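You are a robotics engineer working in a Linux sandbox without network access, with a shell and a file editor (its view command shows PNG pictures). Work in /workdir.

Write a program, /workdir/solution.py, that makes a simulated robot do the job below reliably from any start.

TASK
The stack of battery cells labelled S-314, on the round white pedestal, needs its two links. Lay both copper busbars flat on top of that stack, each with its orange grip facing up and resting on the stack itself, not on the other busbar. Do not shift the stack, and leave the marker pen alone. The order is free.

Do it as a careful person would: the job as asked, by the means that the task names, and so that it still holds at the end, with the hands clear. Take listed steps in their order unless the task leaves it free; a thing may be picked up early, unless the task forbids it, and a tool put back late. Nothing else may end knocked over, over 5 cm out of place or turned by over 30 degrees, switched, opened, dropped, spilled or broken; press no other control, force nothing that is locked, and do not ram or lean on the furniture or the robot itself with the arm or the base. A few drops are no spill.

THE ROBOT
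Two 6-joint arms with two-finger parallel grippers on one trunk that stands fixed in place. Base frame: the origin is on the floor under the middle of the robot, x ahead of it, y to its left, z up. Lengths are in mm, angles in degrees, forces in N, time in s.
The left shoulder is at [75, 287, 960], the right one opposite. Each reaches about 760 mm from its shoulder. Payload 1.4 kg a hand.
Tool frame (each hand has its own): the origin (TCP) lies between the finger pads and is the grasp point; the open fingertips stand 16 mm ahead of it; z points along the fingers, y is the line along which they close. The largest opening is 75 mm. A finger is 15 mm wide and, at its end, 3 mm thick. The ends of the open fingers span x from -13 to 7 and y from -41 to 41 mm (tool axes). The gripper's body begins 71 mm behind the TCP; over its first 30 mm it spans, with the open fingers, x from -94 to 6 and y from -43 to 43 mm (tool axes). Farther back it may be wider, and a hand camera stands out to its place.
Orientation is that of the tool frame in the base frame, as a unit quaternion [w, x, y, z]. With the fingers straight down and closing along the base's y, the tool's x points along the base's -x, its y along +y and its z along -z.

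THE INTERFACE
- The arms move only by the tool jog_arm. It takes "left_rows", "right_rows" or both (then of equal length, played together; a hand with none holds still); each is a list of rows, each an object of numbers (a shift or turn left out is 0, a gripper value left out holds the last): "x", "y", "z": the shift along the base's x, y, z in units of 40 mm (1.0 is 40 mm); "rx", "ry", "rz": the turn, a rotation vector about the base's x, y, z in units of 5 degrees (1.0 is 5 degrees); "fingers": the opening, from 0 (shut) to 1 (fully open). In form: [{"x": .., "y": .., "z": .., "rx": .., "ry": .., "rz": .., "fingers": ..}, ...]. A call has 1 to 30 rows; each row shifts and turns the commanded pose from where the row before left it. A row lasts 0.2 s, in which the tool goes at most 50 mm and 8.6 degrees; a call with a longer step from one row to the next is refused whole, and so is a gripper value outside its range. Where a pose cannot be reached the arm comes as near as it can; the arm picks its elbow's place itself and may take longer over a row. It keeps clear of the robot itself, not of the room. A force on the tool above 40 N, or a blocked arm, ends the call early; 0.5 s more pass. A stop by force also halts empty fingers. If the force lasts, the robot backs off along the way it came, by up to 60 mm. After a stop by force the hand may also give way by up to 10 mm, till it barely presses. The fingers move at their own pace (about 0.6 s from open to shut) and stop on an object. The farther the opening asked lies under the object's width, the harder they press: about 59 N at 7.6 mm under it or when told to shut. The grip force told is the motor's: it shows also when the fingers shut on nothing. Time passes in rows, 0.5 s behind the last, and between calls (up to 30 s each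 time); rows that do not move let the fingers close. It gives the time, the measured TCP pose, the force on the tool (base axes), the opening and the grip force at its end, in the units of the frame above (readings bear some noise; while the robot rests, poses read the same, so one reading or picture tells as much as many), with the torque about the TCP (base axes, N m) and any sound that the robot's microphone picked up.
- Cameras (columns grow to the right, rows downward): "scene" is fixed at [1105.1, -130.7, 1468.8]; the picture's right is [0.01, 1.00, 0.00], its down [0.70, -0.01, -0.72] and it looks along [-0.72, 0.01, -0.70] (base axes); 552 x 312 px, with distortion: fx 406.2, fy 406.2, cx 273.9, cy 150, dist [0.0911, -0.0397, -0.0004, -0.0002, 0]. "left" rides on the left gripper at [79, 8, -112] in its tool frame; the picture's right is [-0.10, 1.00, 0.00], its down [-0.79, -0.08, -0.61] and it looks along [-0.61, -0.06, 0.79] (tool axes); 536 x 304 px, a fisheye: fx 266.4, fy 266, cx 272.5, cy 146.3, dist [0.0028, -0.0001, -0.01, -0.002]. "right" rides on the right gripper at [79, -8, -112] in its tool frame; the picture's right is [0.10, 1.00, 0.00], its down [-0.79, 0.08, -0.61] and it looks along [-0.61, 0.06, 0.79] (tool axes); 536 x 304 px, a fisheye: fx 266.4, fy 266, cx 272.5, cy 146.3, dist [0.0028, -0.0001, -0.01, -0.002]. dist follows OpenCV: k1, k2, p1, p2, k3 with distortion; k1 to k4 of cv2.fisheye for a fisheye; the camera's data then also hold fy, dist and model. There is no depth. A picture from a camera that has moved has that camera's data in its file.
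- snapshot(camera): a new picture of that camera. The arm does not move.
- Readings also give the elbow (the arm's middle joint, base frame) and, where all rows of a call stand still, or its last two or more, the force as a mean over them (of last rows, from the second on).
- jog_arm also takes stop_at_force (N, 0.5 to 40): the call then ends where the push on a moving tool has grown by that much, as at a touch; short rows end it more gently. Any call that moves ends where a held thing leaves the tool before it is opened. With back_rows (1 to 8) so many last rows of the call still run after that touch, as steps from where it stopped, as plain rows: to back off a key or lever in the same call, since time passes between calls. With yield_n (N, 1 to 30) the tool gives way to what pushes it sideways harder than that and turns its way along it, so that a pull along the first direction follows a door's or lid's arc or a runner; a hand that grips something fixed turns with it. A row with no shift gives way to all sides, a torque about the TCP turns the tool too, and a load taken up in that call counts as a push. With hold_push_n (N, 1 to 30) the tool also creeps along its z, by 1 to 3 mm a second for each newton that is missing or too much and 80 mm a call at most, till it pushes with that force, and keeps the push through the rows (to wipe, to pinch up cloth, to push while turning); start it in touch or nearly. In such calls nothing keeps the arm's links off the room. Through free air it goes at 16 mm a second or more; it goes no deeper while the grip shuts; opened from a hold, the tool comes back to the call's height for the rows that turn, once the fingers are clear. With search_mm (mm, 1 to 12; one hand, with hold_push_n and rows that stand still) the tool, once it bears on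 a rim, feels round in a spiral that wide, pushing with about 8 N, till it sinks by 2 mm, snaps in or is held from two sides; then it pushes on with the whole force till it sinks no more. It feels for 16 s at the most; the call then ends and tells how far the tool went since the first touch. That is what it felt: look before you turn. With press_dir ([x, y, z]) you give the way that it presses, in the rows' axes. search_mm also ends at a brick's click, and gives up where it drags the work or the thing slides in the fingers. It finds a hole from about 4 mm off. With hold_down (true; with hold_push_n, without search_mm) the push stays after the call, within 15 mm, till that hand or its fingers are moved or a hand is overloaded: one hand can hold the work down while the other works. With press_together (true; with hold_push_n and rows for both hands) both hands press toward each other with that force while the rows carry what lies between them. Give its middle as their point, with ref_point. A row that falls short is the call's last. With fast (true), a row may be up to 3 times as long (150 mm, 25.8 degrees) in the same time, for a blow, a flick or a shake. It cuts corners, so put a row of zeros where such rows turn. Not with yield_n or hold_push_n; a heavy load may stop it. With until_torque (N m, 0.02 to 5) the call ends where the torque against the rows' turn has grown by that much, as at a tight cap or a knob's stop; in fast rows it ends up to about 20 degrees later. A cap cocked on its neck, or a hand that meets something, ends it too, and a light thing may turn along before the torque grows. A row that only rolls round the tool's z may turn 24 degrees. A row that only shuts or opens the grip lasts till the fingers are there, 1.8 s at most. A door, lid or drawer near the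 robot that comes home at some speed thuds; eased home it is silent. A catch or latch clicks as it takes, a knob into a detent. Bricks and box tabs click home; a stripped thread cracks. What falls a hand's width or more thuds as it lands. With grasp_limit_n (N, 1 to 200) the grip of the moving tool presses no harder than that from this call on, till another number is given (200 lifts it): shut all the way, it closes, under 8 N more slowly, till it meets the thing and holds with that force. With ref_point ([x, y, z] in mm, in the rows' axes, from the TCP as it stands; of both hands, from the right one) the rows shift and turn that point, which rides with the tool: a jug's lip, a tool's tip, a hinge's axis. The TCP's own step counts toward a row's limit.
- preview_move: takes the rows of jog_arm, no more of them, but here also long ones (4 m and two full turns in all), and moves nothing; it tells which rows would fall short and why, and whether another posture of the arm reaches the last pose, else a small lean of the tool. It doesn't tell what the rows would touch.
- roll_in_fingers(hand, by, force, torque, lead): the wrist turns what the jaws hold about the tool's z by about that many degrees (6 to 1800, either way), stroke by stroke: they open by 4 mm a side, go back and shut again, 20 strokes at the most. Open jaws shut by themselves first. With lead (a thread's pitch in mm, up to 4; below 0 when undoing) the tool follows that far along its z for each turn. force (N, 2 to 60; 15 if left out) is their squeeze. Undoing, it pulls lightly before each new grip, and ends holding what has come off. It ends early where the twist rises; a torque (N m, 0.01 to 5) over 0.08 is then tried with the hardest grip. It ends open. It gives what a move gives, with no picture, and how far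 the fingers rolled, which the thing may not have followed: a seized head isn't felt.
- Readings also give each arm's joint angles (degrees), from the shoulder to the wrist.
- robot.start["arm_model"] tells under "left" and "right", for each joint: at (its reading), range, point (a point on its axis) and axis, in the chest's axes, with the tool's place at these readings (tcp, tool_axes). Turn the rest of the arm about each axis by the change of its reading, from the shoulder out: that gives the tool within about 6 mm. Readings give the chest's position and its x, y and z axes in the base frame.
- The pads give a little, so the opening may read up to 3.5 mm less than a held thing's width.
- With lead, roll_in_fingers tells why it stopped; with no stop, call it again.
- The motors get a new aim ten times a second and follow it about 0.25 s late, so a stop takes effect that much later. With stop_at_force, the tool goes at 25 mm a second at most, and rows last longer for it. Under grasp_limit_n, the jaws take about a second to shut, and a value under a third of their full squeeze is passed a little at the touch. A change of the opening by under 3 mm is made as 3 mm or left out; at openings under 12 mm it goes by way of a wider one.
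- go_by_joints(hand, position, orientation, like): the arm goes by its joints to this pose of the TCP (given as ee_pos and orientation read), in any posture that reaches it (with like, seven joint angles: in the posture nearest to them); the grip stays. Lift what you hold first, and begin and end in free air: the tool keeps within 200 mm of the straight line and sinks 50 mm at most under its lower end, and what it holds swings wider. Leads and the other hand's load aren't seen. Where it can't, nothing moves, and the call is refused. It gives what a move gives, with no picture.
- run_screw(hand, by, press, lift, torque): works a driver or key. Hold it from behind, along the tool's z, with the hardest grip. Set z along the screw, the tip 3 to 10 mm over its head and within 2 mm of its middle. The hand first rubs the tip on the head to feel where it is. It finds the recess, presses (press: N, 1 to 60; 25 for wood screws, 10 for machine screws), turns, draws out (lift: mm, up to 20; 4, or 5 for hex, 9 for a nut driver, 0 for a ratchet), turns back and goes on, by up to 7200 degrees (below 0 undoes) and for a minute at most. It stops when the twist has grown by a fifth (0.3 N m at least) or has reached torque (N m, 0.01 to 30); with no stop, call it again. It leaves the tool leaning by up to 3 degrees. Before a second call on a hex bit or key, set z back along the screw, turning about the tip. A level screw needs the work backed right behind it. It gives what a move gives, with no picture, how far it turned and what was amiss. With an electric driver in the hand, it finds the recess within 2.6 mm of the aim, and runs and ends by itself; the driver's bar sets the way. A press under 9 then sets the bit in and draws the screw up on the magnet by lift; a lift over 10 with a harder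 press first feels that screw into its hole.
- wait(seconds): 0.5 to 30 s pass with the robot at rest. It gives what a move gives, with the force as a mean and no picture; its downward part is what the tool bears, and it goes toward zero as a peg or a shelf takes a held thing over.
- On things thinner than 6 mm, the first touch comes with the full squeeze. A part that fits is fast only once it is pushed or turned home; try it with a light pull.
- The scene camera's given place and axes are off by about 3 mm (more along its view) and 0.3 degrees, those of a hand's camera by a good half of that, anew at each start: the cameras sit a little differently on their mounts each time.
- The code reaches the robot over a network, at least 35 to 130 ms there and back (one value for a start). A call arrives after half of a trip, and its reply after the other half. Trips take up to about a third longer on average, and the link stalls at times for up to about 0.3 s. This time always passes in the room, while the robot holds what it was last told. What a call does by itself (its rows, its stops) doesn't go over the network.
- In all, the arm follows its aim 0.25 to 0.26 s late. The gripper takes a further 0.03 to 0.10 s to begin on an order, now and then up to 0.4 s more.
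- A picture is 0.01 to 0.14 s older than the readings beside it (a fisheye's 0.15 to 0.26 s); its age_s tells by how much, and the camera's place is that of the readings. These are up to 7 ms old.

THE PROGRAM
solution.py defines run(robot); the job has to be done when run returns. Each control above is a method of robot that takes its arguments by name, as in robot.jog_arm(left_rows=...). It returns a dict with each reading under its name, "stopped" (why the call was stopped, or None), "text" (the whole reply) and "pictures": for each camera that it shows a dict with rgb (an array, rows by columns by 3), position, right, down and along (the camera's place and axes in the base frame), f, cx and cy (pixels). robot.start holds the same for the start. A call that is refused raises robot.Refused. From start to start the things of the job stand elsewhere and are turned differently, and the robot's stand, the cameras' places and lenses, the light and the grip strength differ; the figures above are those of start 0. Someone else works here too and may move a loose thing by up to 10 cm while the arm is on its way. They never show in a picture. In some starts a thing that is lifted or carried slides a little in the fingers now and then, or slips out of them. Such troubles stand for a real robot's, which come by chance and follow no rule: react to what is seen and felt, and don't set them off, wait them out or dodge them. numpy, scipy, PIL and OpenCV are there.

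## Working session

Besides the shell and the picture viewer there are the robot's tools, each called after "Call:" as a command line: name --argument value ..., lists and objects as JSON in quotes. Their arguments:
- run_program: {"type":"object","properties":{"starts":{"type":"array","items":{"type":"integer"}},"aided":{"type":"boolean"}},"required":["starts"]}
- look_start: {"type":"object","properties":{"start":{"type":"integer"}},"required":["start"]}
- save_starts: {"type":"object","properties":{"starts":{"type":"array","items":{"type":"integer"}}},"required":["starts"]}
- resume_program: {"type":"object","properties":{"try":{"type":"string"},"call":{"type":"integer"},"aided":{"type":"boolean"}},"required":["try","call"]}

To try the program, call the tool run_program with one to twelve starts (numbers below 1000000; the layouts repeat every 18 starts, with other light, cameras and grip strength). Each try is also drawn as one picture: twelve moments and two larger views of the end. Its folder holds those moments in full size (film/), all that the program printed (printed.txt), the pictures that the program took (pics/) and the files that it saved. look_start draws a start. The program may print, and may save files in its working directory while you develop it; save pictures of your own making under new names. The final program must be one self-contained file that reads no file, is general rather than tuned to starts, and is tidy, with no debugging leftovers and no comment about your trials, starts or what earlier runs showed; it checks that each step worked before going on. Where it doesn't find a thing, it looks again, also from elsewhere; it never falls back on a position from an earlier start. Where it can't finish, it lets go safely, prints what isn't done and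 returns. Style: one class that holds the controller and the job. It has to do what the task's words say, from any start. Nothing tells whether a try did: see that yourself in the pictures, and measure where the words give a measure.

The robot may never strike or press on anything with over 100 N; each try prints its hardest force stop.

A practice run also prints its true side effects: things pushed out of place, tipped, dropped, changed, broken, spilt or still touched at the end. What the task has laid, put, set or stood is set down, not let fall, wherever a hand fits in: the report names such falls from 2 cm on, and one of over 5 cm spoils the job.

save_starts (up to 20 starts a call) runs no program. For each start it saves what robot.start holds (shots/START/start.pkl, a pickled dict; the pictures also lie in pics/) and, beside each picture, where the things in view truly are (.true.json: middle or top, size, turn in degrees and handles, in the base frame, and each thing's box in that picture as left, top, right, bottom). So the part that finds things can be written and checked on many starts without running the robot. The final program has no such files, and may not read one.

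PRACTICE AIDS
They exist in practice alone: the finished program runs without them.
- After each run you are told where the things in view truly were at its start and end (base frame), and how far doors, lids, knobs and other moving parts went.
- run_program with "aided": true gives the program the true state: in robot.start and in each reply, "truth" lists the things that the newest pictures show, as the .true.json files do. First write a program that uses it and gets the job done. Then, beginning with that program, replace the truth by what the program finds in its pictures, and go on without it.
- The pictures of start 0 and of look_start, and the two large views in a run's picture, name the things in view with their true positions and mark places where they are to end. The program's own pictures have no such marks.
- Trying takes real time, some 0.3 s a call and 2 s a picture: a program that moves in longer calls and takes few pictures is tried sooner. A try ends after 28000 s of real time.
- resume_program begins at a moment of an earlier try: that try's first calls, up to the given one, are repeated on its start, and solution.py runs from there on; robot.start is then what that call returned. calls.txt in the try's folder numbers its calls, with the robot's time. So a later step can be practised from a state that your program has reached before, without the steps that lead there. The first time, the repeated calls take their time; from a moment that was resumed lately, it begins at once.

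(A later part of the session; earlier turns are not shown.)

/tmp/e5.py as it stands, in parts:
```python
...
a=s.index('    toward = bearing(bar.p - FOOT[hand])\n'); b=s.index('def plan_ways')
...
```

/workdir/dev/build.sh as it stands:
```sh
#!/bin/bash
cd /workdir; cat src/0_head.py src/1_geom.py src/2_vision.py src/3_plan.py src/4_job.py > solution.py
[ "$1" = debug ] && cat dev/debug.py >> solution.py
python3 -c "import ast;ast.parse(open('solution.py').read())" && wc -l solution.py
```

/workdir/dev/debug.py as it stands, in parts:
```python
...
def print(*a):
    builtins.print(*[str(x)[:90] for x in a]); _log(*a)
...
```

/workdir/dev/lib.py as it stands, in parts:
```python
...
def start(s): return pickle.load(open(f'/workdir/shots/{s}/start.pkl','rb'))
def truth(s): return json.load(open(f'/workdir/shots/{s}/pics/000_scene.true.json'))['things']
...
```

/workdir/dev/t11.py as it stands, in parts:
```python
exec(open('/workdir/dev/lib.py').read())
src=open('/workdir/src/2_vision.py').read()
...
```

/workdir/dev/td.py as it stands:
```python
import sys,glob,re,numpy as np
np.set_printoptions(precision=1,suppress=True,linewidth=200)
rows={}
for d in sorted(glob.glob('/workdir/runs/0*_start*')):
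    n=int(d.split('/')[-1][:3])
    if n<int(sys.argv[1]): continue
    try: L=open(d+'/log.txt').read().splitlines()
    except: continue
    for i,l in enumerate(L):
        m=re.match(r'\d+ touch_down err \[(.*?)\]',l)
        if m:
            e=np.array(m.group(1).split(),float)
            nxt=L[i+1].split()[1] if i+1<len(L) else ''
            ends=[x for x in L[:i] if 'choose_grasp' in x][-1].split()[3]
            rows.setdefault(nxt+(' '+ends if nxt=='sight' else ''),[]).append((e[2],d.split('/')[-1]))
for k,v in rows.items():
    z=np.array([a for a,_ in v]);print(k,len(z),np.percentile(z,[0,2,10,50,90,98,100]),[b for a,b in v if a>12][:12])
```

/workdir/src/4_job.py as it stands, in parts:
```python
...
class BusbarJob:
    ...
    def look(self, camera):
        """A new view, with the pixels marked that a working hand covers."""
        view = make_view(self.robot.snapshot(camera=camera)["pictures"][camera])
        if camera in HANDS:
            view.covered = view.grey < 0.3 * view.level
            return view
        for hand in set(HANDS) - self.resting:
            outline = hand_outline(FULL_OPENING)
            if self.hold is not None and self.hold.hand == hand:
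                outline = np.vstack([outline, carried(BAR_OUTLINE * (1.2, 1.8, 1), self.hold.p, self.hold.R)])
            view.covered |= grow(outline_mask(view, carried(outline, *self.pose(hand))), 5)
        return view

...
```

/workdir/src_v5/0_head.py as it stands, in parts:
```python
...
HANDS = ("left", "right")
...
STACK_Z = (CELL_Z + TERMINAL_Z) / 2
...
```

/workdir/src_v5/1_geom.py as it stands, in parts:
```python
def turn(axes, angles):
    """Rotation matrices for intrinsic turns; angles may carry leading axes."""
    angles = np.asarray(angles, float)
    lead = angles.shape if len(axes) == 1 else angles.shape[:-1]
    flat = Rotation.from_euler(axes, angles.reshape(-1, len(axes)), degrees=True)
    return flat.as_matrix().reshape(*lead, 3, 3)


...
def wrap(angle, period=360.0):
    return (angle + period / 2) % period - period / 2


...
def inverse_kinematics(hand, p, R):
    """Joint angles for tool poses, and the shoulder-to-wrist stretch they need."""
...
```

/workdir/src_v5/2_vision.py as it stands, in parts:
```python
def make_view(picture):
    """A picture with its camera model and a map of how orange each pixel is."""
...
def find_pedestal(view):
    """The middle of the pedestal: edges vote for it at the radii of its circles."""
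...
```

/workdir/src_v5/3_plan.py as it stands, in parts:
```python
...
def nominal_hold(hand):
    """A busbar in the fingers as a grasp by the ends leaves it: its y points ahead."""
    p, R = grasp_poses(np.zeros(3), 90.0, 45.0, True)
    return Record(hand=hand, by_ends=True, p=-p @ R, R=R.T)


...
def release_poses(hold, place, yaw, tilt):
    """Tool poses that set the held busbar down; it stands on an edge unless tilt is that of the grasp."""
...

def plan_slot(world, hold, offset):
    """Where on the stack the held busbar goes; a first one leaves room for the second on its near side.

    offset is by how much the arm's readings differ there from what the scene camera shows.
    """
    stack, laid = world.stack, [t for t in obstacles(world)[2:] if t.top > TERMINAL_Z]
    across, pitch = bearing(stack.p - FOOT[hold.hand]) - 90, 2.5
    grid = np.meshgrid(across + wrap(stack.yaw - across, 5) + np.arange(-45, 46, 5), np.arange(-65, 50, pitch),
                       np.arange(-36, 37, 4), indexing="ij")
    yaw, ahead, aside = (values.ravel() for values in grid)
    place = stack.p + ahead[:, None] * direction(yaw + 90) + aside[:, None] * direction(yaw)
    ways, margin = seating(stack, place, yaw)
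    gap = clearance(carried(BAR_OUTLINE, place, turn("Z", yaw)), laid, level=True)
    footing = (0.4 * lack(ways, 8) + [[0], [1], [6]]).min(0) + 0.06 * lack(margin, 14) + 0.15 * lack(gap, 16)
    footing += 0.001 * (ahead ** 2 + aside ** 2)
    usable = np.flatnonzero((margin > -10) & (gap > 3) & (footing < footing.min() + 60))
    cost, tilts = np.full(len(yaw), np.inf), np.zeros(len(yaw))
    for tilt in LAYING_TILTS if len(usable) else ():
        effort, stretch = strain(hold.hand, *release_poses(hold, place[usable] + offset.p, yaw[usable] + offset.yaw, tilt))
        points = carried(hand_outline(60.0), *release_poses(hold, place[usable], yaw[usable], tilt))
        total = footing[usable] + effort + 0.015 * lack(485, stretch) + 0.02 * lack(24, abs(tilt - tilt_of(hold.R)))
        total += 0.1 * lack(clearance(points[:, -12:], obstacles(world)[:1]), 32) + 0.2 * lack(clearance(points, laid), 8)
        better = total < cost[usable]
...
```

Call:
run_program --starts '[168,176,177,178,179,180,181,182,183,184,185,23]' --aided true

```text
start 168: the program ran to its end; ended at 113 s after 84 calls; force stops 0; side effects: none; picture: runs/038_start168/film.png
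truly, at the start (base frame, mm): copper busbar middle [472.0, -37.0, 777.0], turned -2.0 degrees; cell stack middle [692.0, -27.0, 818.0], turned 27.0 degrees; copper busbar middle [537.0, 59.0, 777.0], turned 85.0 degrees; marker pen middle [643.0, 77.0, 779.0], turned -135.0 degrees
truly, at the end (base frame, mm): copper busbar middle [670.0, -37.0, 868.0], turned -63.0 degrees; cell stack middle [692.0, -27.0, 818.0], turned 27.0 degrees; copper busbar middle [709.0, -19.0, 868.0], turned 113.0 degrees
Both busbars lie on the stack.

start 176: the program ran to its end; ended at 137 s after 92 calls; force stops 0; side effects: none; picture: runs/038_start176/film.png
truly, at the start (base frame, mm): copper busbar middle [610.0, -61.0, 777.0], turned -125.0 degrees; cell stack middle [704.0, -149.0, 818.0], turned 54.0 degrees; copper busbar middle [550.0, 115.0, 777.0], turned 118.0 degrees
truly, at the end (base frame, mm): copper busbar middle [697.0, -167.0, 868.0], turned -42.0 degrees; cell stack middle [704.0, -149.0, 818.0], turned 54.0 degrees; copper busbar middle [717.0, -134.0, 868.0], turned 135.0 degrees
Both busbars lie on the stack.

start 177: the program ran to its end; ended at 98 s after 70 calls; force stops 0; side effects: none; picture: runs/038_start177/film.png
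truly, at the start (base frame, mm): copper busbar middle [509.0, -71.0, 777.0], turned -100.0 degrees; cell stack middle [678.0, -141.0, 818.0], turned 126.0 degrees; copper busbar middle [445.0, 71.0, 777.0], turned 94.0 degrees
truly, at the end (base frame, mm): copper busbar middle [669.0, -137.0, 868.0], turned -144.0 degrees; cell stack middle [678.0, -141.0, 818.0], turned 126.0 degrees; copper busbar middle [642.0, -103.0, 873.0], turned 35.0 degrees
Both busbars lie on the stack.

start 178: the program ran to its end; ended at 118 s after 89 calls; force stops 0; side effects: none; picture: runs/038_start178/film.png
truly, at the start (base frame, mm): copper busbar middle [500.0, -63.0, 777.0], turned -20.0 degrees; cell stack middle [716.0, 52.0, 818.0], turned -133.0 degrees; copper busbar middle [536.0, 144.0, 777.0], turned -16.0 degrees
truly, at the end (base frame, mm): copper busbar middle [706.0, 42.0, 868.0], turned -44.0 degrees; cell stack middle [716.0, 52.0, 818.0], turned -133.0 degrees; copper busbar middle [682.0, 5.0, 873.0], turned -44.0 degrees
Both busbars lie on the stack.

start 179: the program ran to its end; ended at 205 s after 139 calls; force stops 0; side effects: none; picture: runs/038_start179/film.png
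truly, at the start (base frame, mm): copper busbar middle [583.0, 76.0, 777.0], turned -32.0 degrees; cell stack middle [631.0, -97.0, 818.0], turned -180.0 degrees; copper busbar middle [433.0, 75.0, 777.0], turned 176.0 degrees
truly, at the end (base frame, mm): copper busbar middle [607.0, -95.0, 868.0], turned -89.0 degrees; cell stack middle [631.0, -97.0, 818.0], turned -180.0 degrees; copper busbar middle [648.0, -92.0, 868.0], turned 97.0 degrees
Setback: stopped in row 5 (right hand): the held thing left the tool; the commanded pose i
Setback: stopped in row 5 (right hand): the held thing left the tool; the commanded pose i
Both busbars lie on the stack.

start 180: the program ran to its end; ended at 170 s after 122 calls; force stops 0; side effects: none; picture: runs/038_start180/film.png
truly, at the start (base frame, mm): copper busbar middle [622.0, -148.0, 777.0], turned 113.0 degrees; cell stack middle [767.0, -100.0, 818.0], turned 161.0 degrees; copper busbar middle [506.0, 136.0, 777.0], turned 58.0 degrees; marker pen middle [665.0, 100.0, 779.0], turned -135.0 degrees
truly, at the end (base frame, mm): copper busbar middle [752.0, -102.0, 868.0], turned 81.0 degrees; cell stack middle [767.0, -100.0, 818.0], turned 161.0 degrees; copper busbar middle [711.0, -93.0, 873.0], turned 81.0 degrees
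Setback: stopped in row 5 (left hand): the held thing left the tool; the commanded pose is
Both busbars lie on the stack.

start 181: the program ran to its end; ended at 300 s after 206 calls; force stops 0; side effects: none; picture: runs/038_start181/film.png
truly, at the start (base frame, mm): copper busbar middle [535.0, 85.0, 777.0], turned -167.0 degrees; cell stack middle [650.0, -109.0, 818.0], turned 56.0 degrees; copper busbar middle [593.0, 160.0, 777.0], turned -15.0 degrees
truly, at the end (base frame, mm): copper busbar middle [665.0, -100.0, 868.0], turned -37.0 degrees; cell stack middle [650.0, -109.0, 818.0], turned 56.0 degrees; copper busbar middle [636.0, -130.0, 868.0], turned -34.0 degrees
Setback: stopped in row 14 (right hand): the held thing left the tool; the commanded pose 
Setback: stopped in row 5 (left hand): the held thing left the tool; the commanded pose is
Setback: stopped in row 5 (left hand): the held thing left the tool; the commanded pose is
Setback: the busbar lies another way up than it seemed from afar.
Both busbars lie on the stack.

start 182: the program ran to its end; ended at 150 s after 110 calls; force stops 0; side effects: none; picture: runs/038_start182/film.png
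truly, at the start (base frame, mm): copper busbar middle [483.0, -42.0, 777.0], turned 127.0 degrees; cell stack middle [692.0, -13.0, 818.0], turned 99.0 degrees; copper busbar middle [559.0, 112.0, 777.0], turned 170.0 degrees
truly, at the end (base frame, mm): copper busbar middle [706.0, 3.0, 871.0], turned 113.0 degrees; cell stack middle [692.0, -13.0, 818.0], turned 99.0 degrees; copper busbar middle [677.0, -26.0, 871.0], turned 114.0 degrees
Setback: the busbar is not where it was seen.
Both busbars lie on the stack.

start 183: the program ran to its end; ended at 149 s after 103 calls; force stops 0; side effects: none; picture: runs/038_start183/film.png
truly, at the start (base frame, mm): copper busbar middle [491.0, -65.0, 777.0], turned 124.0 degrees; cell stack middle [790.0, -177.0, 818.0], turned -176.0 degrees; copper busbar middle [469.0, 33.0, 777.0], turned -131.0 degrees
truly, at the end (base frame, mm): copper busbar middle [782.0, -178.0, 868.0], turned 92.0 degrees; cell stack middle [790.0, -177.0, 818.0], turned -176.0 degrees; copper busbar middle [737.0, -180.0, 873.0], turned -86.0 degrees
Setback: something has been moved.
Both busbars lie on the stack.

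start 184: the program ran to its end; ended at 123 s after 87 calls; force stops 0; side effects: none; picture: runs/038_start184/film.png
truly, at the start (base frame, mm): copper busbar middle [655.0, -211.0, 777.0], turned -141.0 degrees; cell stack middle [808.0, -135.0, 818.0], turned 45.0 degrees; copper busbar middle [579.0, -5.0, 777.0], turned 84.0 degrees
truly, at the end (base frame, mm): copper busbar middle [766.0, -167.0, 873.0], turned -58.0 degrees; cell stack middle [808.0, -135.0, 818.0], turned 45.0 degrees; copper busbar middle [799.0, -142.0, 868.0], turned 117.0 degrees
Both busbars lie on the stack.

start 185: the program ran to its end; ended at 233 s after 157 calls; force stops 0; side effects: none; picture: runs/038_start185/film.png
truly, at the start (base frame, mm): copper busbar middle [670.0, 50.0, 777.0], turned 23.0 degrees; cell stack middle [786.0, -48.0, 818.0], turned -134.0 degrees; copper busbar middle [508.0, 44.0, 777.0], turned -121.0 degrees
truly, at the end (base frame, mm): copper busbar middle [747.0, -83.0, 873.0], turned 132.0 degrees; cell stack middle [786.0, -48.0, 818.0], turned -134.0 degrees; copper busbar middle [776.0, -56.0, 868.0], turned -50.0 degrees
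Setback: stopped in row 9 (right hand): the held thing left the tool; the commanded pose i
Setback: stopped in row 5 (right hand): the held thing left the tool; the commanded pose i
Both busbars lie on the stack.

start 23: the program ran to its end; ended at 262 s after 177 calls; force stops 0; side effects: none; picture: runs/038_start23/film.png
truly, at the start (base frame, mm): copper busbar middle [670.0, 50.0, 777.0], turned 23.0 degrees; cell stack middle [786.0, -48.0, 818.0], turned -134.0 degrees; copper busbar middle [508.0, 44.0, 777.0], turned -121.0 degrees
truly, at the end (base frame, mm): copper busbar middle [738.0, -76.0, 873.0], turned 136.0 degrees; cell stack middle [786.0, -48.0, 818.0], turned -134.0 degrees; copper busbar middle [770.0, -51.0, 868.0], turned -55.0 degrees
Setback: the busbar is not where it was seen.
Setback: stopped in row 5 (left hand): the held thing left the tool; the commanded pose is
Setback: stopped in row 5 (right hand): the held thing left the tool; the commanded pose i
Both busbars lie on the stack.
```

```bash
cd /workdir && grep -H TEXT runs/038_*/log.txt | cut -c1-250; for s in 182 23; do grep -B2 -A1 "not where" runs/038_start$s/log.txt | cut -c1-210; echo; done; python3 dev/td.py 35; grep -c "choose_grasp" runs/03[458]_*/log.txt | cut -d: -f2 | sort -n | tr '\n' ' '
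```

```text
6 choose_grasp right ends=True cost 0 head 397 tilt 45 layer right [483 -42 777 y127 t0] [559 112 777 y170 t0]
12 sight d[  4.8   6.5 -11.8] E[ 1.1  5.6 -0.6] miss[-61.4  -0.1  50.5] r0 m0.05 str293 [483 -42 777 y127 t0] [559 112 777 y170 t0]
Setback: the busbar is not where it was seen.
20 survey stack [694.3 -12.7] y99 [559.9 111.6 770. ] y171 r0 m0.06 s1.12 | [ 535.5 -121.6  770. ] y127 r0 m0.09 s1.06 [534 -120 777 y127 t0] [559 112 777 y170 t0]

6 choose_grasp left ends=True cost 14 head 330 tilt 45 layer right [670 50 777 y23 t0] [508 44 777 y-121 t0]
12 sight d[  9.4   9.7 -14.1] E[-2.2  5.3 -0.2] miss[-59.7 -16.5  51.7] r0 m0.12 str305 [670 50 777 y23 t0] [508 44 777 y-121 t0]
Setback: the busbar is not where it was seen.
21 survey stack [774.3 -55.4] y-135 [497.6  90.7 770. ] y60 r0 m0.07 s1.10 | [659.9  40.9 770. ] y22 r0 m0.08 s1.11 [670 50 777 y23 t0] [508 99 777 y-120 t0]

sight ends=True 87 [-0.9 -0.6  0.3  3.9  5.9  8.5  9. ] []
measure_held 81 [-6.5 -6.  -3.4  0.   2.5  6.   9.1] []
let_go 29 [-11.7  -9.3  -4.5   0.7   2.7   3.9   4. ] []
sight ends=False 22 [-1.8  0.1  3.5  6.3  9.7 10.7 10.7] []
2 2 2 2 3 3 3 3 3 3 3 3 3 3 4 4 4 4 4 4 4 4 5 5 5 6 6 6 6 6 7 7 7 9 9 10 
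```

Call:
run_program --starts '[186,187,188,189,190,191,192,193,194,195,196,197]' --aided true

```text
start 186: the program ran to its end; ended at 123 s after 88 calls; force stops 0; side effects: none; picture: runs/039_start186/film.png
truly, at the start (base frame, mm): copper busbar middle [472.0, -37.0, 777.0], turned -2.0 degrees; cell stack middle [692.0, -27.0, 818.0], turned 27.0 degrees; copper busbar middle [537.0, 59.0, 777.0], turned 85.0 degrees
truly, at the end (base frame, mm): copper busbar middle [672.0, -36.0, 868.0], turned -65.0 degrees; cell stack middle [692.0, -27.0, 818.0], turned 27.0 degrees; copper busbar middle [712.0, -18.0, 868.0], turned 114.0 degrees
Setback: stopped in row 1 (right hand): the held thing left the tool; the commanded pose i
Both busbars lie on the stack.

start 187: the program ran to its end; ended at 133 s after 95 calls; force stops 0; side effects: none; picture: runs/039_start187/film.png
truly, at the start (base frame, mm): copper busbar middle [530.0, 72.0, 777.0], turned -60.0 degrees; cell stack middle [681.0, -61.0, 818.0], turned 80.0 degrees; copper busbar middle [596.0, 107.0, 777.0], turned 158.0 degrees
truly, at the end (base frame, mm): copper busbar middle [691.0, -73.0, 871.0], turned -116.0 degrees; cell stack middle [681.0, -61.0, 818.0], turned 80.0 degrees; copper busbar middle [659.0, -43.0, 871.0], turned -114.0 degrees
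Both busbars lie on the stack.

start 188: the program ran to its end; ended at 195 s after 140 calls; force stops 0; side effects: none; picture: runs/039_start188/film.png
truly, at the start (base frame, mm): copper busbar middle [537.0, -99.0, 777.0], turned -158.0 degrees; cell stack middle [760.0, -70.0, 818.0], turned -141.0 degrees; copper busbar middle [624.0, 116.0, 777.0], turned -135.0 degrees
truly, at the end (base frame, mm): copper busbar middle [752.0, -77.0, 868.0], turned -51.0 degrees; cell stack middle [760.0, -70.0, 818.0], turned -141.0 degrees; copper busbar middle [715.0, -99.0, 873.0], turned -53.0 degrees
Setback: something has been moved.
Both busbars lie on the stack.

start 189: the program ran to its end; ended at 163 s after 121 calls; force stops 0; side effects: none; picture: runs/039_start189/film.png
truly, at the start (base frame, mm): copper busbar middle [569.0, 57.0, 777.0], turned 53.0 degrees; cell stack middle [713.0, -107.0, 818.0], turned 65.0 degrees; copper busbar middle [549.0, 156.0, 777.0], turned -78.0 degrees
truly, at the end (base frame, mm): copper busbar middle [734.0, -98.0, 871.0], turned 87.0 degrees; cell stack middle [713.0, -107.0, 818.0], turned 65.0 degrees; copper busbar middle [690.0, -114.0, 871.0], turned -91.0 degrees
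Both busbars lie on the stack.

start 190: the program ran to its end; ended at 235 s after 176 calls; force stops 0; side effects: none; picture: runs/039_start190/film.png
truly, at the start (base frame, mm): copper busbar middle [659.0, -18.0, 777.0], turned -165.0 degrees; cell stack middle [685.0, -225.0, 818.0], turned 37.0 degrees; copper busbar middle [579.0, 47.0, 777.0], turned -101.0 degrees
truly, at the end (base frame, mm): copper busbar middle [672.0, -235.0, 868.0], turned 115.0 degrees; cell stack middle [685.0, -225.0, 818.0], turned 37.0 degrees; copper busbar middle [706.0, -216.0, 868.0], turned -65.0 degrees
Setback: stopped in row 5 (right hand): the held thing left the tool; the commanded pose i
Setback: stopped in row 5 (right hand): the held thing left the tool; the commanded pose i
Both busbars lie on the stack.

start 191: the program ran to its end; ended at 156 s after 112 calls; force stops 0; side effects: none; picture: runs/039_start191/film.png
truly, at the start (base frame, mm): copper busbar middle [523.0, -34.0, 777.0], turned 124.0 degrees; cell stack middle [703.0, -130.0, 818.0], turned 110.0 degrees; copper busbar middle [491.0, 101.0, 777.0], turned -150.0 degrees; marker pen middle [641.0, 76.0, 779.0], turned -135.0 degrees
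truly, at the end (base frame, mm): copper busbar middle [725.0, -129.0, 871.0], turned 106.0 degrees; cell stack middle [703.0, -130.0, 818.0], turned 110.0 degrees; copper busbar middle [681.0, -127.0, 871.0], turned -75.0 degrees
Setback: stopped in row 5 (right hand): the held thing left the tool; the commanded pose i
Both busbars lie on the stack.

start 192: the program ran to its end; ended at 101 s after 69 calls; force stops 0; side effects: none; picture: runs/039_start192/film.png
truly, at the start (base frame, mm): copper busbar middle [658.0, -218.0, 777.0], turned -43.0 degrees; cell stack middle [821.0, -184.0, 818.0], turned -110.0 degrees; copper busbar middle [540.0, -32.0, 777.0], turned 160.0 degrees
truly, at the end (base frame, mm): copper busbar middle [822.0, -198.0, 871.0], turned -91.0 degrees; cell stack middle [821.0, -184.0, 818.0], turned -110.0 degrees; copper busbar middle [781.0, -197.0, 872.0], turned 87.0 degrees
Both busbars lie on the stack.

start 193: the program ran to its end; ended at 162 s after 121 calls; force stops 0; side effects: none; picture: runs/039_start193/film.png
truly, at the start (base frame, mm): copper busbar middle [552.0, -15.0, 777.0], turned -1.0 degrees; cell stack middle [781.0, -27.0, 818.0], turned 20.0 degrees; copper busbar middle [513.0, 144.0, 777.0], turned -105.0 degrees
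truly, at the end (base frame, mm): copper busbar middle [773.0, -29.0, 868.0], turned -71.0 degrees; cell stack middle [781.0, -27.0, 818.0], turned 20.0 degrees; copper busbar middle [734.0, -45.0, 873.0], turned -71.0 degrees
Setback: something has been moved.
Both busbars lie on the stack.

start 194: the program ran to its end; ended at 180 s after 123 calls; force stops 0; side effects: none; picture: runs/039_start194/film.png
truly, at the start (base frame, mm): copper busbar middle [610.0, -61.0, 777.0], turned -125.0 degrees; cell stack middle [704.0, -149.0, 818.0], turned 54.0 degrees; copper busbar middle [550.0, 115.0, 777.0], turned 118.0 degrees
truly, at the end (base frame, mm): copper busbar middle [692.0, -166.0, 868.0], turned 139.0 degrees; cell stack middle [704.0, -149.0, 818.0], turned 54.0 degrees; copper busbar middle [719.0, -132.0, 868.0], turned 142.0 degrees
Setback: something has been moved.
Both busbars lie on the stack.

start 195: the program ran to its end; ended at 210 s after 138 calls; force stops 0; side effects: none; picture: runs/039_start195/film.png
truly, at the start (base frame, mm): copper busbar middle [509.0, -71.0, 777.0], turned -100.0 degrees; cell stack middle [678.0, -141.0, 818.0], turned 126.0 degrees; copper busbar middle [445.0, 71.0, 777.0], turned 94.0 degrees
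truly, at the end (base frame, mm): copper busbar middle [667.0, -136.0, 868.0], turned -145.0 degrees; cell stack middle [678.0, -141.0, 818.0], turned 126.0 degrees; copper busbar middle [643.0, -101.0, 873.0], turned 32.0 degrees
Setback: the busbar is not where it was seen.
Setback: stopped in row 5 (left hand): the held thing left the tool; the commanded pose is
Setback: stopped in row 5 (left hand): the held thing left the tool; the commanded pose is
Both busbars lie on the stack.

start 196: the program ran to its end; ended at 125 s after 89 calls; force stops 0; side effects: none; picture: runs/039_start196/film.png
truly, at the start (base frame, mm): copper busbar middle [500.0, -63.0, 777.0], turned -20.0 degrees; cell stack middle [716.0, 52.0, 818.0], turned -133.0 degrees; copper busbar middle [536.0, 144.0, 777.0], turned -16.0 degrees
truly, at the end (base frame, mm): copper busbar middle [709.0, 43.0, 868.0], turned -45.0 degrees; cell stack middle [716.0, 52.0, 818.0], turned -133.0 degrees; copper busbar middle [679.0, 14.0, 873.0], turned -43.0 degrees
Both busbars lie on the stack.

start 197: the program ran to its end; ended at 138 s after 98 calls; force stops 0; side effects: none; picture: runs/039_start197/film.png
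truly, at the start (base frame, mm): copper busbar middle [583.0, 76.0, 777.0], turned -32.0 degrees; cell stack middle [631.0, -97.0, 818.0], turned -180.0 degrees; copper busbar middle [433.0, 75.0, 777.0], turned 176.0 degrees
truly, at the end (base frame, mm): copper busbar middle [615.0, -97.0, 868.0], turned -83.0 degrees; cell stack middle [631.0, -97.0, 818.0], turned -180.0 degrees; copper busbar middle [651.0, -92.0, 868.0], turned 99.0 degrees
Both busbars lie on the stack.
```

```bash
cd /workdir && cat > dev/t12.py <<'E'
exec(open('/workdir/dev/lib.py').read())
src=open('/workdir/src/3_plan.py').read()
fs=[]
for row,cen in ((1,0.001),(4,0.002),(6,0.004)):
    g=dict(globals()); exec(src.replace('[[0], [1], [6]]',f'[[0], [{row}], [6]]').replace('0.001 * (ahead',f'{cen} * (ahead'),g); fs.append(g['plan_slot'])
for s in range(int(sys.argv[1]),18,2):
    T=truth(s); st=[t for t in T if 'stack' in t['name']][0]
    v=make_view(start(s)['pictures']['scene'])
    stack=Record(p=np.r_[st['centre'][:2],STACK_Z],yaw=st['yaw']); line=[]
    for f in fs:
        w=Record(stack=stack,pedestal=find_pedestal(v),pen=None,bars=[]); off=Record(p=np.array([5.,0,0]),yaw=0)
        h=min(HANDS,key=lambda h:f(w,nominal_hold(h),off).cost); o=h[0]
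        for k in range(2):
            hold=nominal_hold(h); sl=f(w,hold,off); w.bars.append(Record(p=np.r_[sl.p[:2],STACK_Z],yaw=sl.yaw,roll=0))
            uv=(sl.p-stack.p)@turn('Z',stack.yaw); q,stretch=inverse_kinematics(h,*release_poses(hold,sl.p+off.p,sl.yaw,sl.tilt))
            o+=f" ({uv[0]:3.0f},{uv[1]:3.0f}) a{wrap(sl.yaw-stack.yaw,180):3.0f} t{sl.tilt:.0f} s{stretch:.0f} c{sl.cost:2.0f}"
        line.append(o)
    print(f"{s:2d}",' | '.join(line),flush=True)
E
(python3 dev/t12.py 0 > /tmp/a0.txt & python3 dev/t12.py 1 > /tmp/a1.txt; wait); cat /tmp/a0.txt /tmp/a1.txt | sort -n
```

```text
 0 r ( 12,  1) a-85 t82 s493 c16 ( 52,  5) a-85 t70 s486 c10 | r ( 10,  2) a-80 t78 s491 c22 ( 52,  5) a-85 t70 s486 c16 | r ( 10,  2) a-80 t78 s491 c30 ( 52,  5) a-85 t70 s486 c24
 1 r ( 20, -2) a 85 t66 s445 c 8 (-20,  2) a 85 t66 s417 c 4 | r ( 20, -2) a 85 t66 s445 c 8 (-20,  2) a 85 t66 s417 c 4 | r ( 20, -2) a 85 t66 s445 c10 (-20,  2) a 85 t66 s417 c 5
 2 r ( 14,-20) a 15 t70 s480 c13 (-13, 17) a 15 t66 s450 c 6 | r ( 13,-17) a 15 t70 s478 c14 (-13, 17) a 15 t66 s450 c 7 | r ( 13,-17) a 15 t70 s478 c16 (-13, 17) a 15 t66 s450 c 8
 3 r ( 10, -0) a-90 t74 s485 c 5 ( 53, -0) a-90 t66 s465 c 5 | r (-15,  0) a-90 t82 s494 c 7 ( 25,  0) a-90 t70 s480 c 2 | r (-15,  0) a-90 t82 s494 c 9 ( 25,  0) a-90 t70 s480 c 3
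 4 r (-12,  3) a 75 t82 s503 c28 (-52,  9) a 80 t74 s491 c17 | r (-10,  3) a 75 t82 s506 c34 (-52,  9) a 80 t74 s491 c20 | r (-10,  3) a 75 t82 s506 c41 (-52,  9) a 80 t74 s491 c27
 5 r ( 12, -2) a 80 t82 s505 c23 ( 54, -9) a 85 t74 s488 c12 | r ( 12, -2) a 80 t82 s505 c29 ( 52, -9) a 80 t74 s483 c18 | r ( 12, -2) a 80 t82 s505 c37 ( 52, -9) a 80 t74 s483 c26
 6 r ( 17,  0) a-90 t66 s481 c 1 (-23,  0) a-90 t66 s442 c 1 | r ( 17,  0) a-90 t66 s481 c 2 (-23,  0) a-90 t66 s442 c 1 | r ( 17,  0) a-90 t66 s481 c 3 (-23,  0) a-90 t66 s442 c 2
 7 r ( 15,-18) a 20 t66 s468 c14 (-14, 16) a 20 t66 s424 c 7 | r ( 14,-16) a 20 t66 s466 c15 (-14, 16) a 20 t66 s424 c 7 | r ( 14,-16) a 20 t66 s466 c16 (-14, 16) a 20 t66 s424 c 8
 8 r ( 10, -0) a-90 t78 s487 c 9 ( 52, -4) a-90 t66 s478 c 6 | r (-15, -4) a-90 t82 s501 c13 ( 25, -0) a-90 t74 s482 c 3 | r (-15, -4) a-90 t82 s501 c15 ( 25, -0) a-90 t74 s482 c 5
 9 r ( 14,-16) a 20 t70 s481 c15 (-15, 18) a 20 t66 s448 c 8 | r ( 14,-16) a 20 t70 s481 c16 (-14, 16) a 20 t66 s450 c 8 | r ( 14,-16) a 20 t70 s481 c18 (-14, 16) a 20 t66 s450 c 9
10 r ( 20, -2) a 85 t66 s442 c 5 (-20,  2) a 85 t66 s409 c 2 | r ( 20, -2) a 85 t66 s442 c 6 (-20,  2) a 85 t66 s409 c 3 | r ( 20, -2) a 85 t66 s442 c 8 (-20,  2) a 85 t66 s409 c 4
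11 r (-10,-22) a -5 t66 s464 c13 ( 10, 19) a -5 t66 s421 c 6 | r (-10,-19) a -5 t66 s461 c14 ( 10, 19) a -5 t66 s421 c 7 | r (-10,-19) a -5 t66 s461 c16 ( 10, 19) a -5 t66 s421 c 8
12 r ( 15,  5) a 20 t82 s508 c37 ( 24,-31) a 20 t74 s487 c19 | r ( 15,  5) a 20 t82 s508 c38 ( 24,-31) a 20 t74 s487 c21 | r ( 15,  5) a 20 t82 s508 c42 ( 23,-29) a 20 t74 s489 c24
13 r (-13,  0) a-90 t82 s496 c10 (-52, -0) a-90 t70 s482 c 5 | r (-13,  0) a-90 t82 s496 c16 (-52, -0) a-90 t70 s482 c11 | r (-13,  0) a-90 t82 s496 c24 (-52, -0) a-90 t70 s482 c18
14 r ( 20,  2) a 85 t66 s488 c 9 (-20,  2) a 85 t66 s464 c 4 | r ( 20,  2) a 85 t66 s488 c10 (-20,  2) a 85 t66 s464 c 4 | r ( 20,  2) a 85 t66 s488 c11 (-20,  2) a 85 t66 s464 c 5
15 l ( 13,  4) a-90 t82 s495 c12 ( 53,  4) a-90 t70 s484 c 6 | r (-14,-16) a-20 t66 s435 c14 ( 14, 16) a-20 t66 s395 c 7 | r (-14,-16) a-20 t66 s435 c16 ( 14, 16) a-20 t66 s395 c 8
16 r ( 13,  0) a-90 t78 s490 c 9 ( 53, -4) a-90 t66 s481 c 6 | l (-14, 16) a 20 t70 s486 c14 ( 14,-16) a 20 t66 s457 c 7 | l (-14, 16) a 20 t70 s486 c16 ( 14,-16) a 20 t66 s457 c 8
17 r (-18,  0) a-90 t66 s410 c 3 ( 22, -0) a-90 t66 s374 c 2 | r (-18,  0) a-90 t66 s410 c 4 ( 22, -0) a-90 t66 s374 c 2 | r (-18,  0) a-90 t66 s410 c 5 ( 22, -0) a-90 t66 s374 c 3
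```

```bash
cd /workdir && dev/build.sh && grep -H TEXT runs/039_*/log.txt | cut -c1-250; python3 -m pyflakes solution.py 2>&1 | head; awk 'length>120{print FILENAME":"FNR": "length": "$0}' src/*.py; python3 - <<'E'
import ast,re,collections
s=open('/workdir/solution.py').read(); t=ast.parse(s)
names=collections.Counter(re.findall(r'[A-Za-z_]\w*',s))
print([n for n,c in names.items() if c==1 and any((isinstance(x,(ast.FunctionDef,)) and x.name==n) or (isinstance(x,ast.Name) and x.id==n and isinstance(x.ctx,ast.Store)) or (isinstance(x,ast.arg) and x.arg==n) for x in ast.walk(t))])
for f in ast.walk(t):
    if isinstance(f,ast.FunctionDef):
        st={x.id for x in ast.walk(f) if isinstance(x,ast.Name) and isinstance(x.ctx,ast.Store)}|{a.arg for a in f.args.args}
        ld={x.id for x in ast.walk(f) if isinstance(x,ast.Name) and isinstance(x.ctx,ast.Load)}
        if st-ld-{'_'}: print(f.name,st-ld)
E
```

```text
1329 solution.py
python3.13: No module named pyflakes
src/2_vision.py:18: 121:         K=np.array([[picture["f"], 0, picture["cx"]], [0, picture.get("fy", picture["f"]), picture["cy"]], [0, 0, 1.0]]),
src/2_vision.py:138: 124:     patches += [(-55.5, -27, 11, 23), (-55.5, 27, 11, 23), (55.5, 0, 11, 23), (55.5, -40.5, 11, 9.5), (55.5, 40.5, 11, 9.5)]
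src/2_vision.py:168: 122:         x, cost = minimise(lambda x: normalised(sample(view, smooth, points(x))[0][use]) - wanted, x, np.full(3, 0.4), 12)
src/2_vision.py:189: 124:             (seen, inside), (image, inside), (image ** 2, inside), (seen, pattern), (seen, pattern ** 2), (image, pattern)))
src/2_vision.py:226: 121: GRIP_SHAPE = np.vstack([box(*GRIP_HALF - (0, 1.2), 0, BAR_HEIGHT - 1.5), box(*GRIP_HALF - (1.2, 0), 0, BAR_HEIGHT - 1.5),
src/2_vision.py:236: 129:     return [(shape - BAR_HEIGHT / 2 * UP) @ turn("X", roll).T + bar_height(roll) / 2 * UP for shape in (PLATE_SHAPE, GRIP_SHAPE)]
src/2_vision.py:305: 130:     seen = (cover(corners, soft) * counts).sum() * stride ** 2 / cv2.contourArea(cv2.convexHull(flatten(corners - view.position)))
src/2_vision.py:375: 124:         return fit_any_roll(lambda roll: fit_bar(view, bar.p, bar.R, roll, (30, 30, 0, 0, 0, 60), hidden[bar.p[2]], others),
src/2_vision.py:384: 126:             seed = len(bars) < 2 and vote(unexplained * (top if z == STACK_Z else ~top), z, every_yaw if bars else first_yaws)
src/3_plan.py:26: 124:     things += [Record(p=b.p, yaw=b.yaw, half=BAR_HALF, top=b.p[2] + bar_height(b.roll)) for b in world.bars if b is not but]
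src/3_plan.py:67: 121:     return np.where(room > -2, effort + 0.025 * lack(470, stretch) + 0.05 * lack(room, 25) + 0.5 * lack(room, 8), np.inf)
src/3_plan.py:90: 124:     cost += 2.5 * np.abs(skew) + 0.012 * back ** 2 + 0.015 * lack(tilt, 45) + (8 * (tilt > 45) if bar.p[2] < STACK_Z else 0)
src/3_plan.py:200: 123:         effort, stretch = strain(hold.hand, *release_poses(hold, place[usable] + offset.p, yaw[usable] + offset.yaw, tilt))
src/3_plan.py:203: 122:         total += 0.1 * lack(clearance(points[:, -12:], obstacles(world)[:1]), 32) + 0.2 * lack(clearance(points, laid), 8)
src/3_plan.py:214: 122:     return Record(cost=cost[i], p=np.r_[place[i, :2], bearing_height(stack, place[i], yaw[i])], yaw=yaw[i], tilt=tilts[i])
src/3_plan.py:223: 124:     cost = strain(hold.hand, *release_poses(hold, place, yaw, tilt))[0] + 0.01 * lack(PEDESTAL_RADIUS - np.hypot(x, y), 110)
src/3_plan.py:230: 122:     retaking = [pose_cost(layer, *grasp_poses(lies, yaw + side, 45.0, True), OPENING[True], things) for side in (-90, 90)]
src/3_plan.py:235: 145:     cost += np.where(room > 15, 0.02 * lack(room, 65), np.inf) + 0.01 * lack(PEDESTAL_RADIUS - np.linalg.norm(lies - world.pedestal, axis=1), 90)
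src/4_job.py:145: 121:                     self.travel(hand, FOOT[hand] + 400 * direction(heading) + 45 * UP, lean(heading, 12.0), FULL_OPENING)
src/4_job.py:167: 121:             bars = [bar for bar in find_bars(view, world.pedestal, world.stack) if bar.p[2] < STACK_Z and bar.seen > 0.5]
src/4_job.py:168: 121:             return next((bar for bar in bars if all(np.linalg.norm(bar.p - known.p) > 35 for known in world.bars)), None)
src/4_job.py:185: 122:         world.bars = [self.corrected if self.corrected and same_place(bar, self.corrected) else bar for bar in world.bars]
src/4_job.py:199: 128:         found = [bar for bar in find_bars(view, world.pedestal, world.stack, world.bars) if bar.misfit < 0.3 and bar.seen > 0.7]
src/4_job.py:267: 129:             self.corrected = Record(**{**vars(grasp.bar), "roll": bar.roll, "R": grasp.bar_R, "yaw": bearing(grasp.bar_R[:, 0])})
src/4_job.py:328: 128:         self.hold = Record(hand=hand, by_ends=grasp.by_ends, roll=bar.roll, width=self.width(hand), taken_at=(p, R), setbacks=0,
src/4_job.py:362: 121:         """Carry the busbar, level as far as the arm allows, to above the place that plan gives; plan anew on changes."""
['__init__', 'run']
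```

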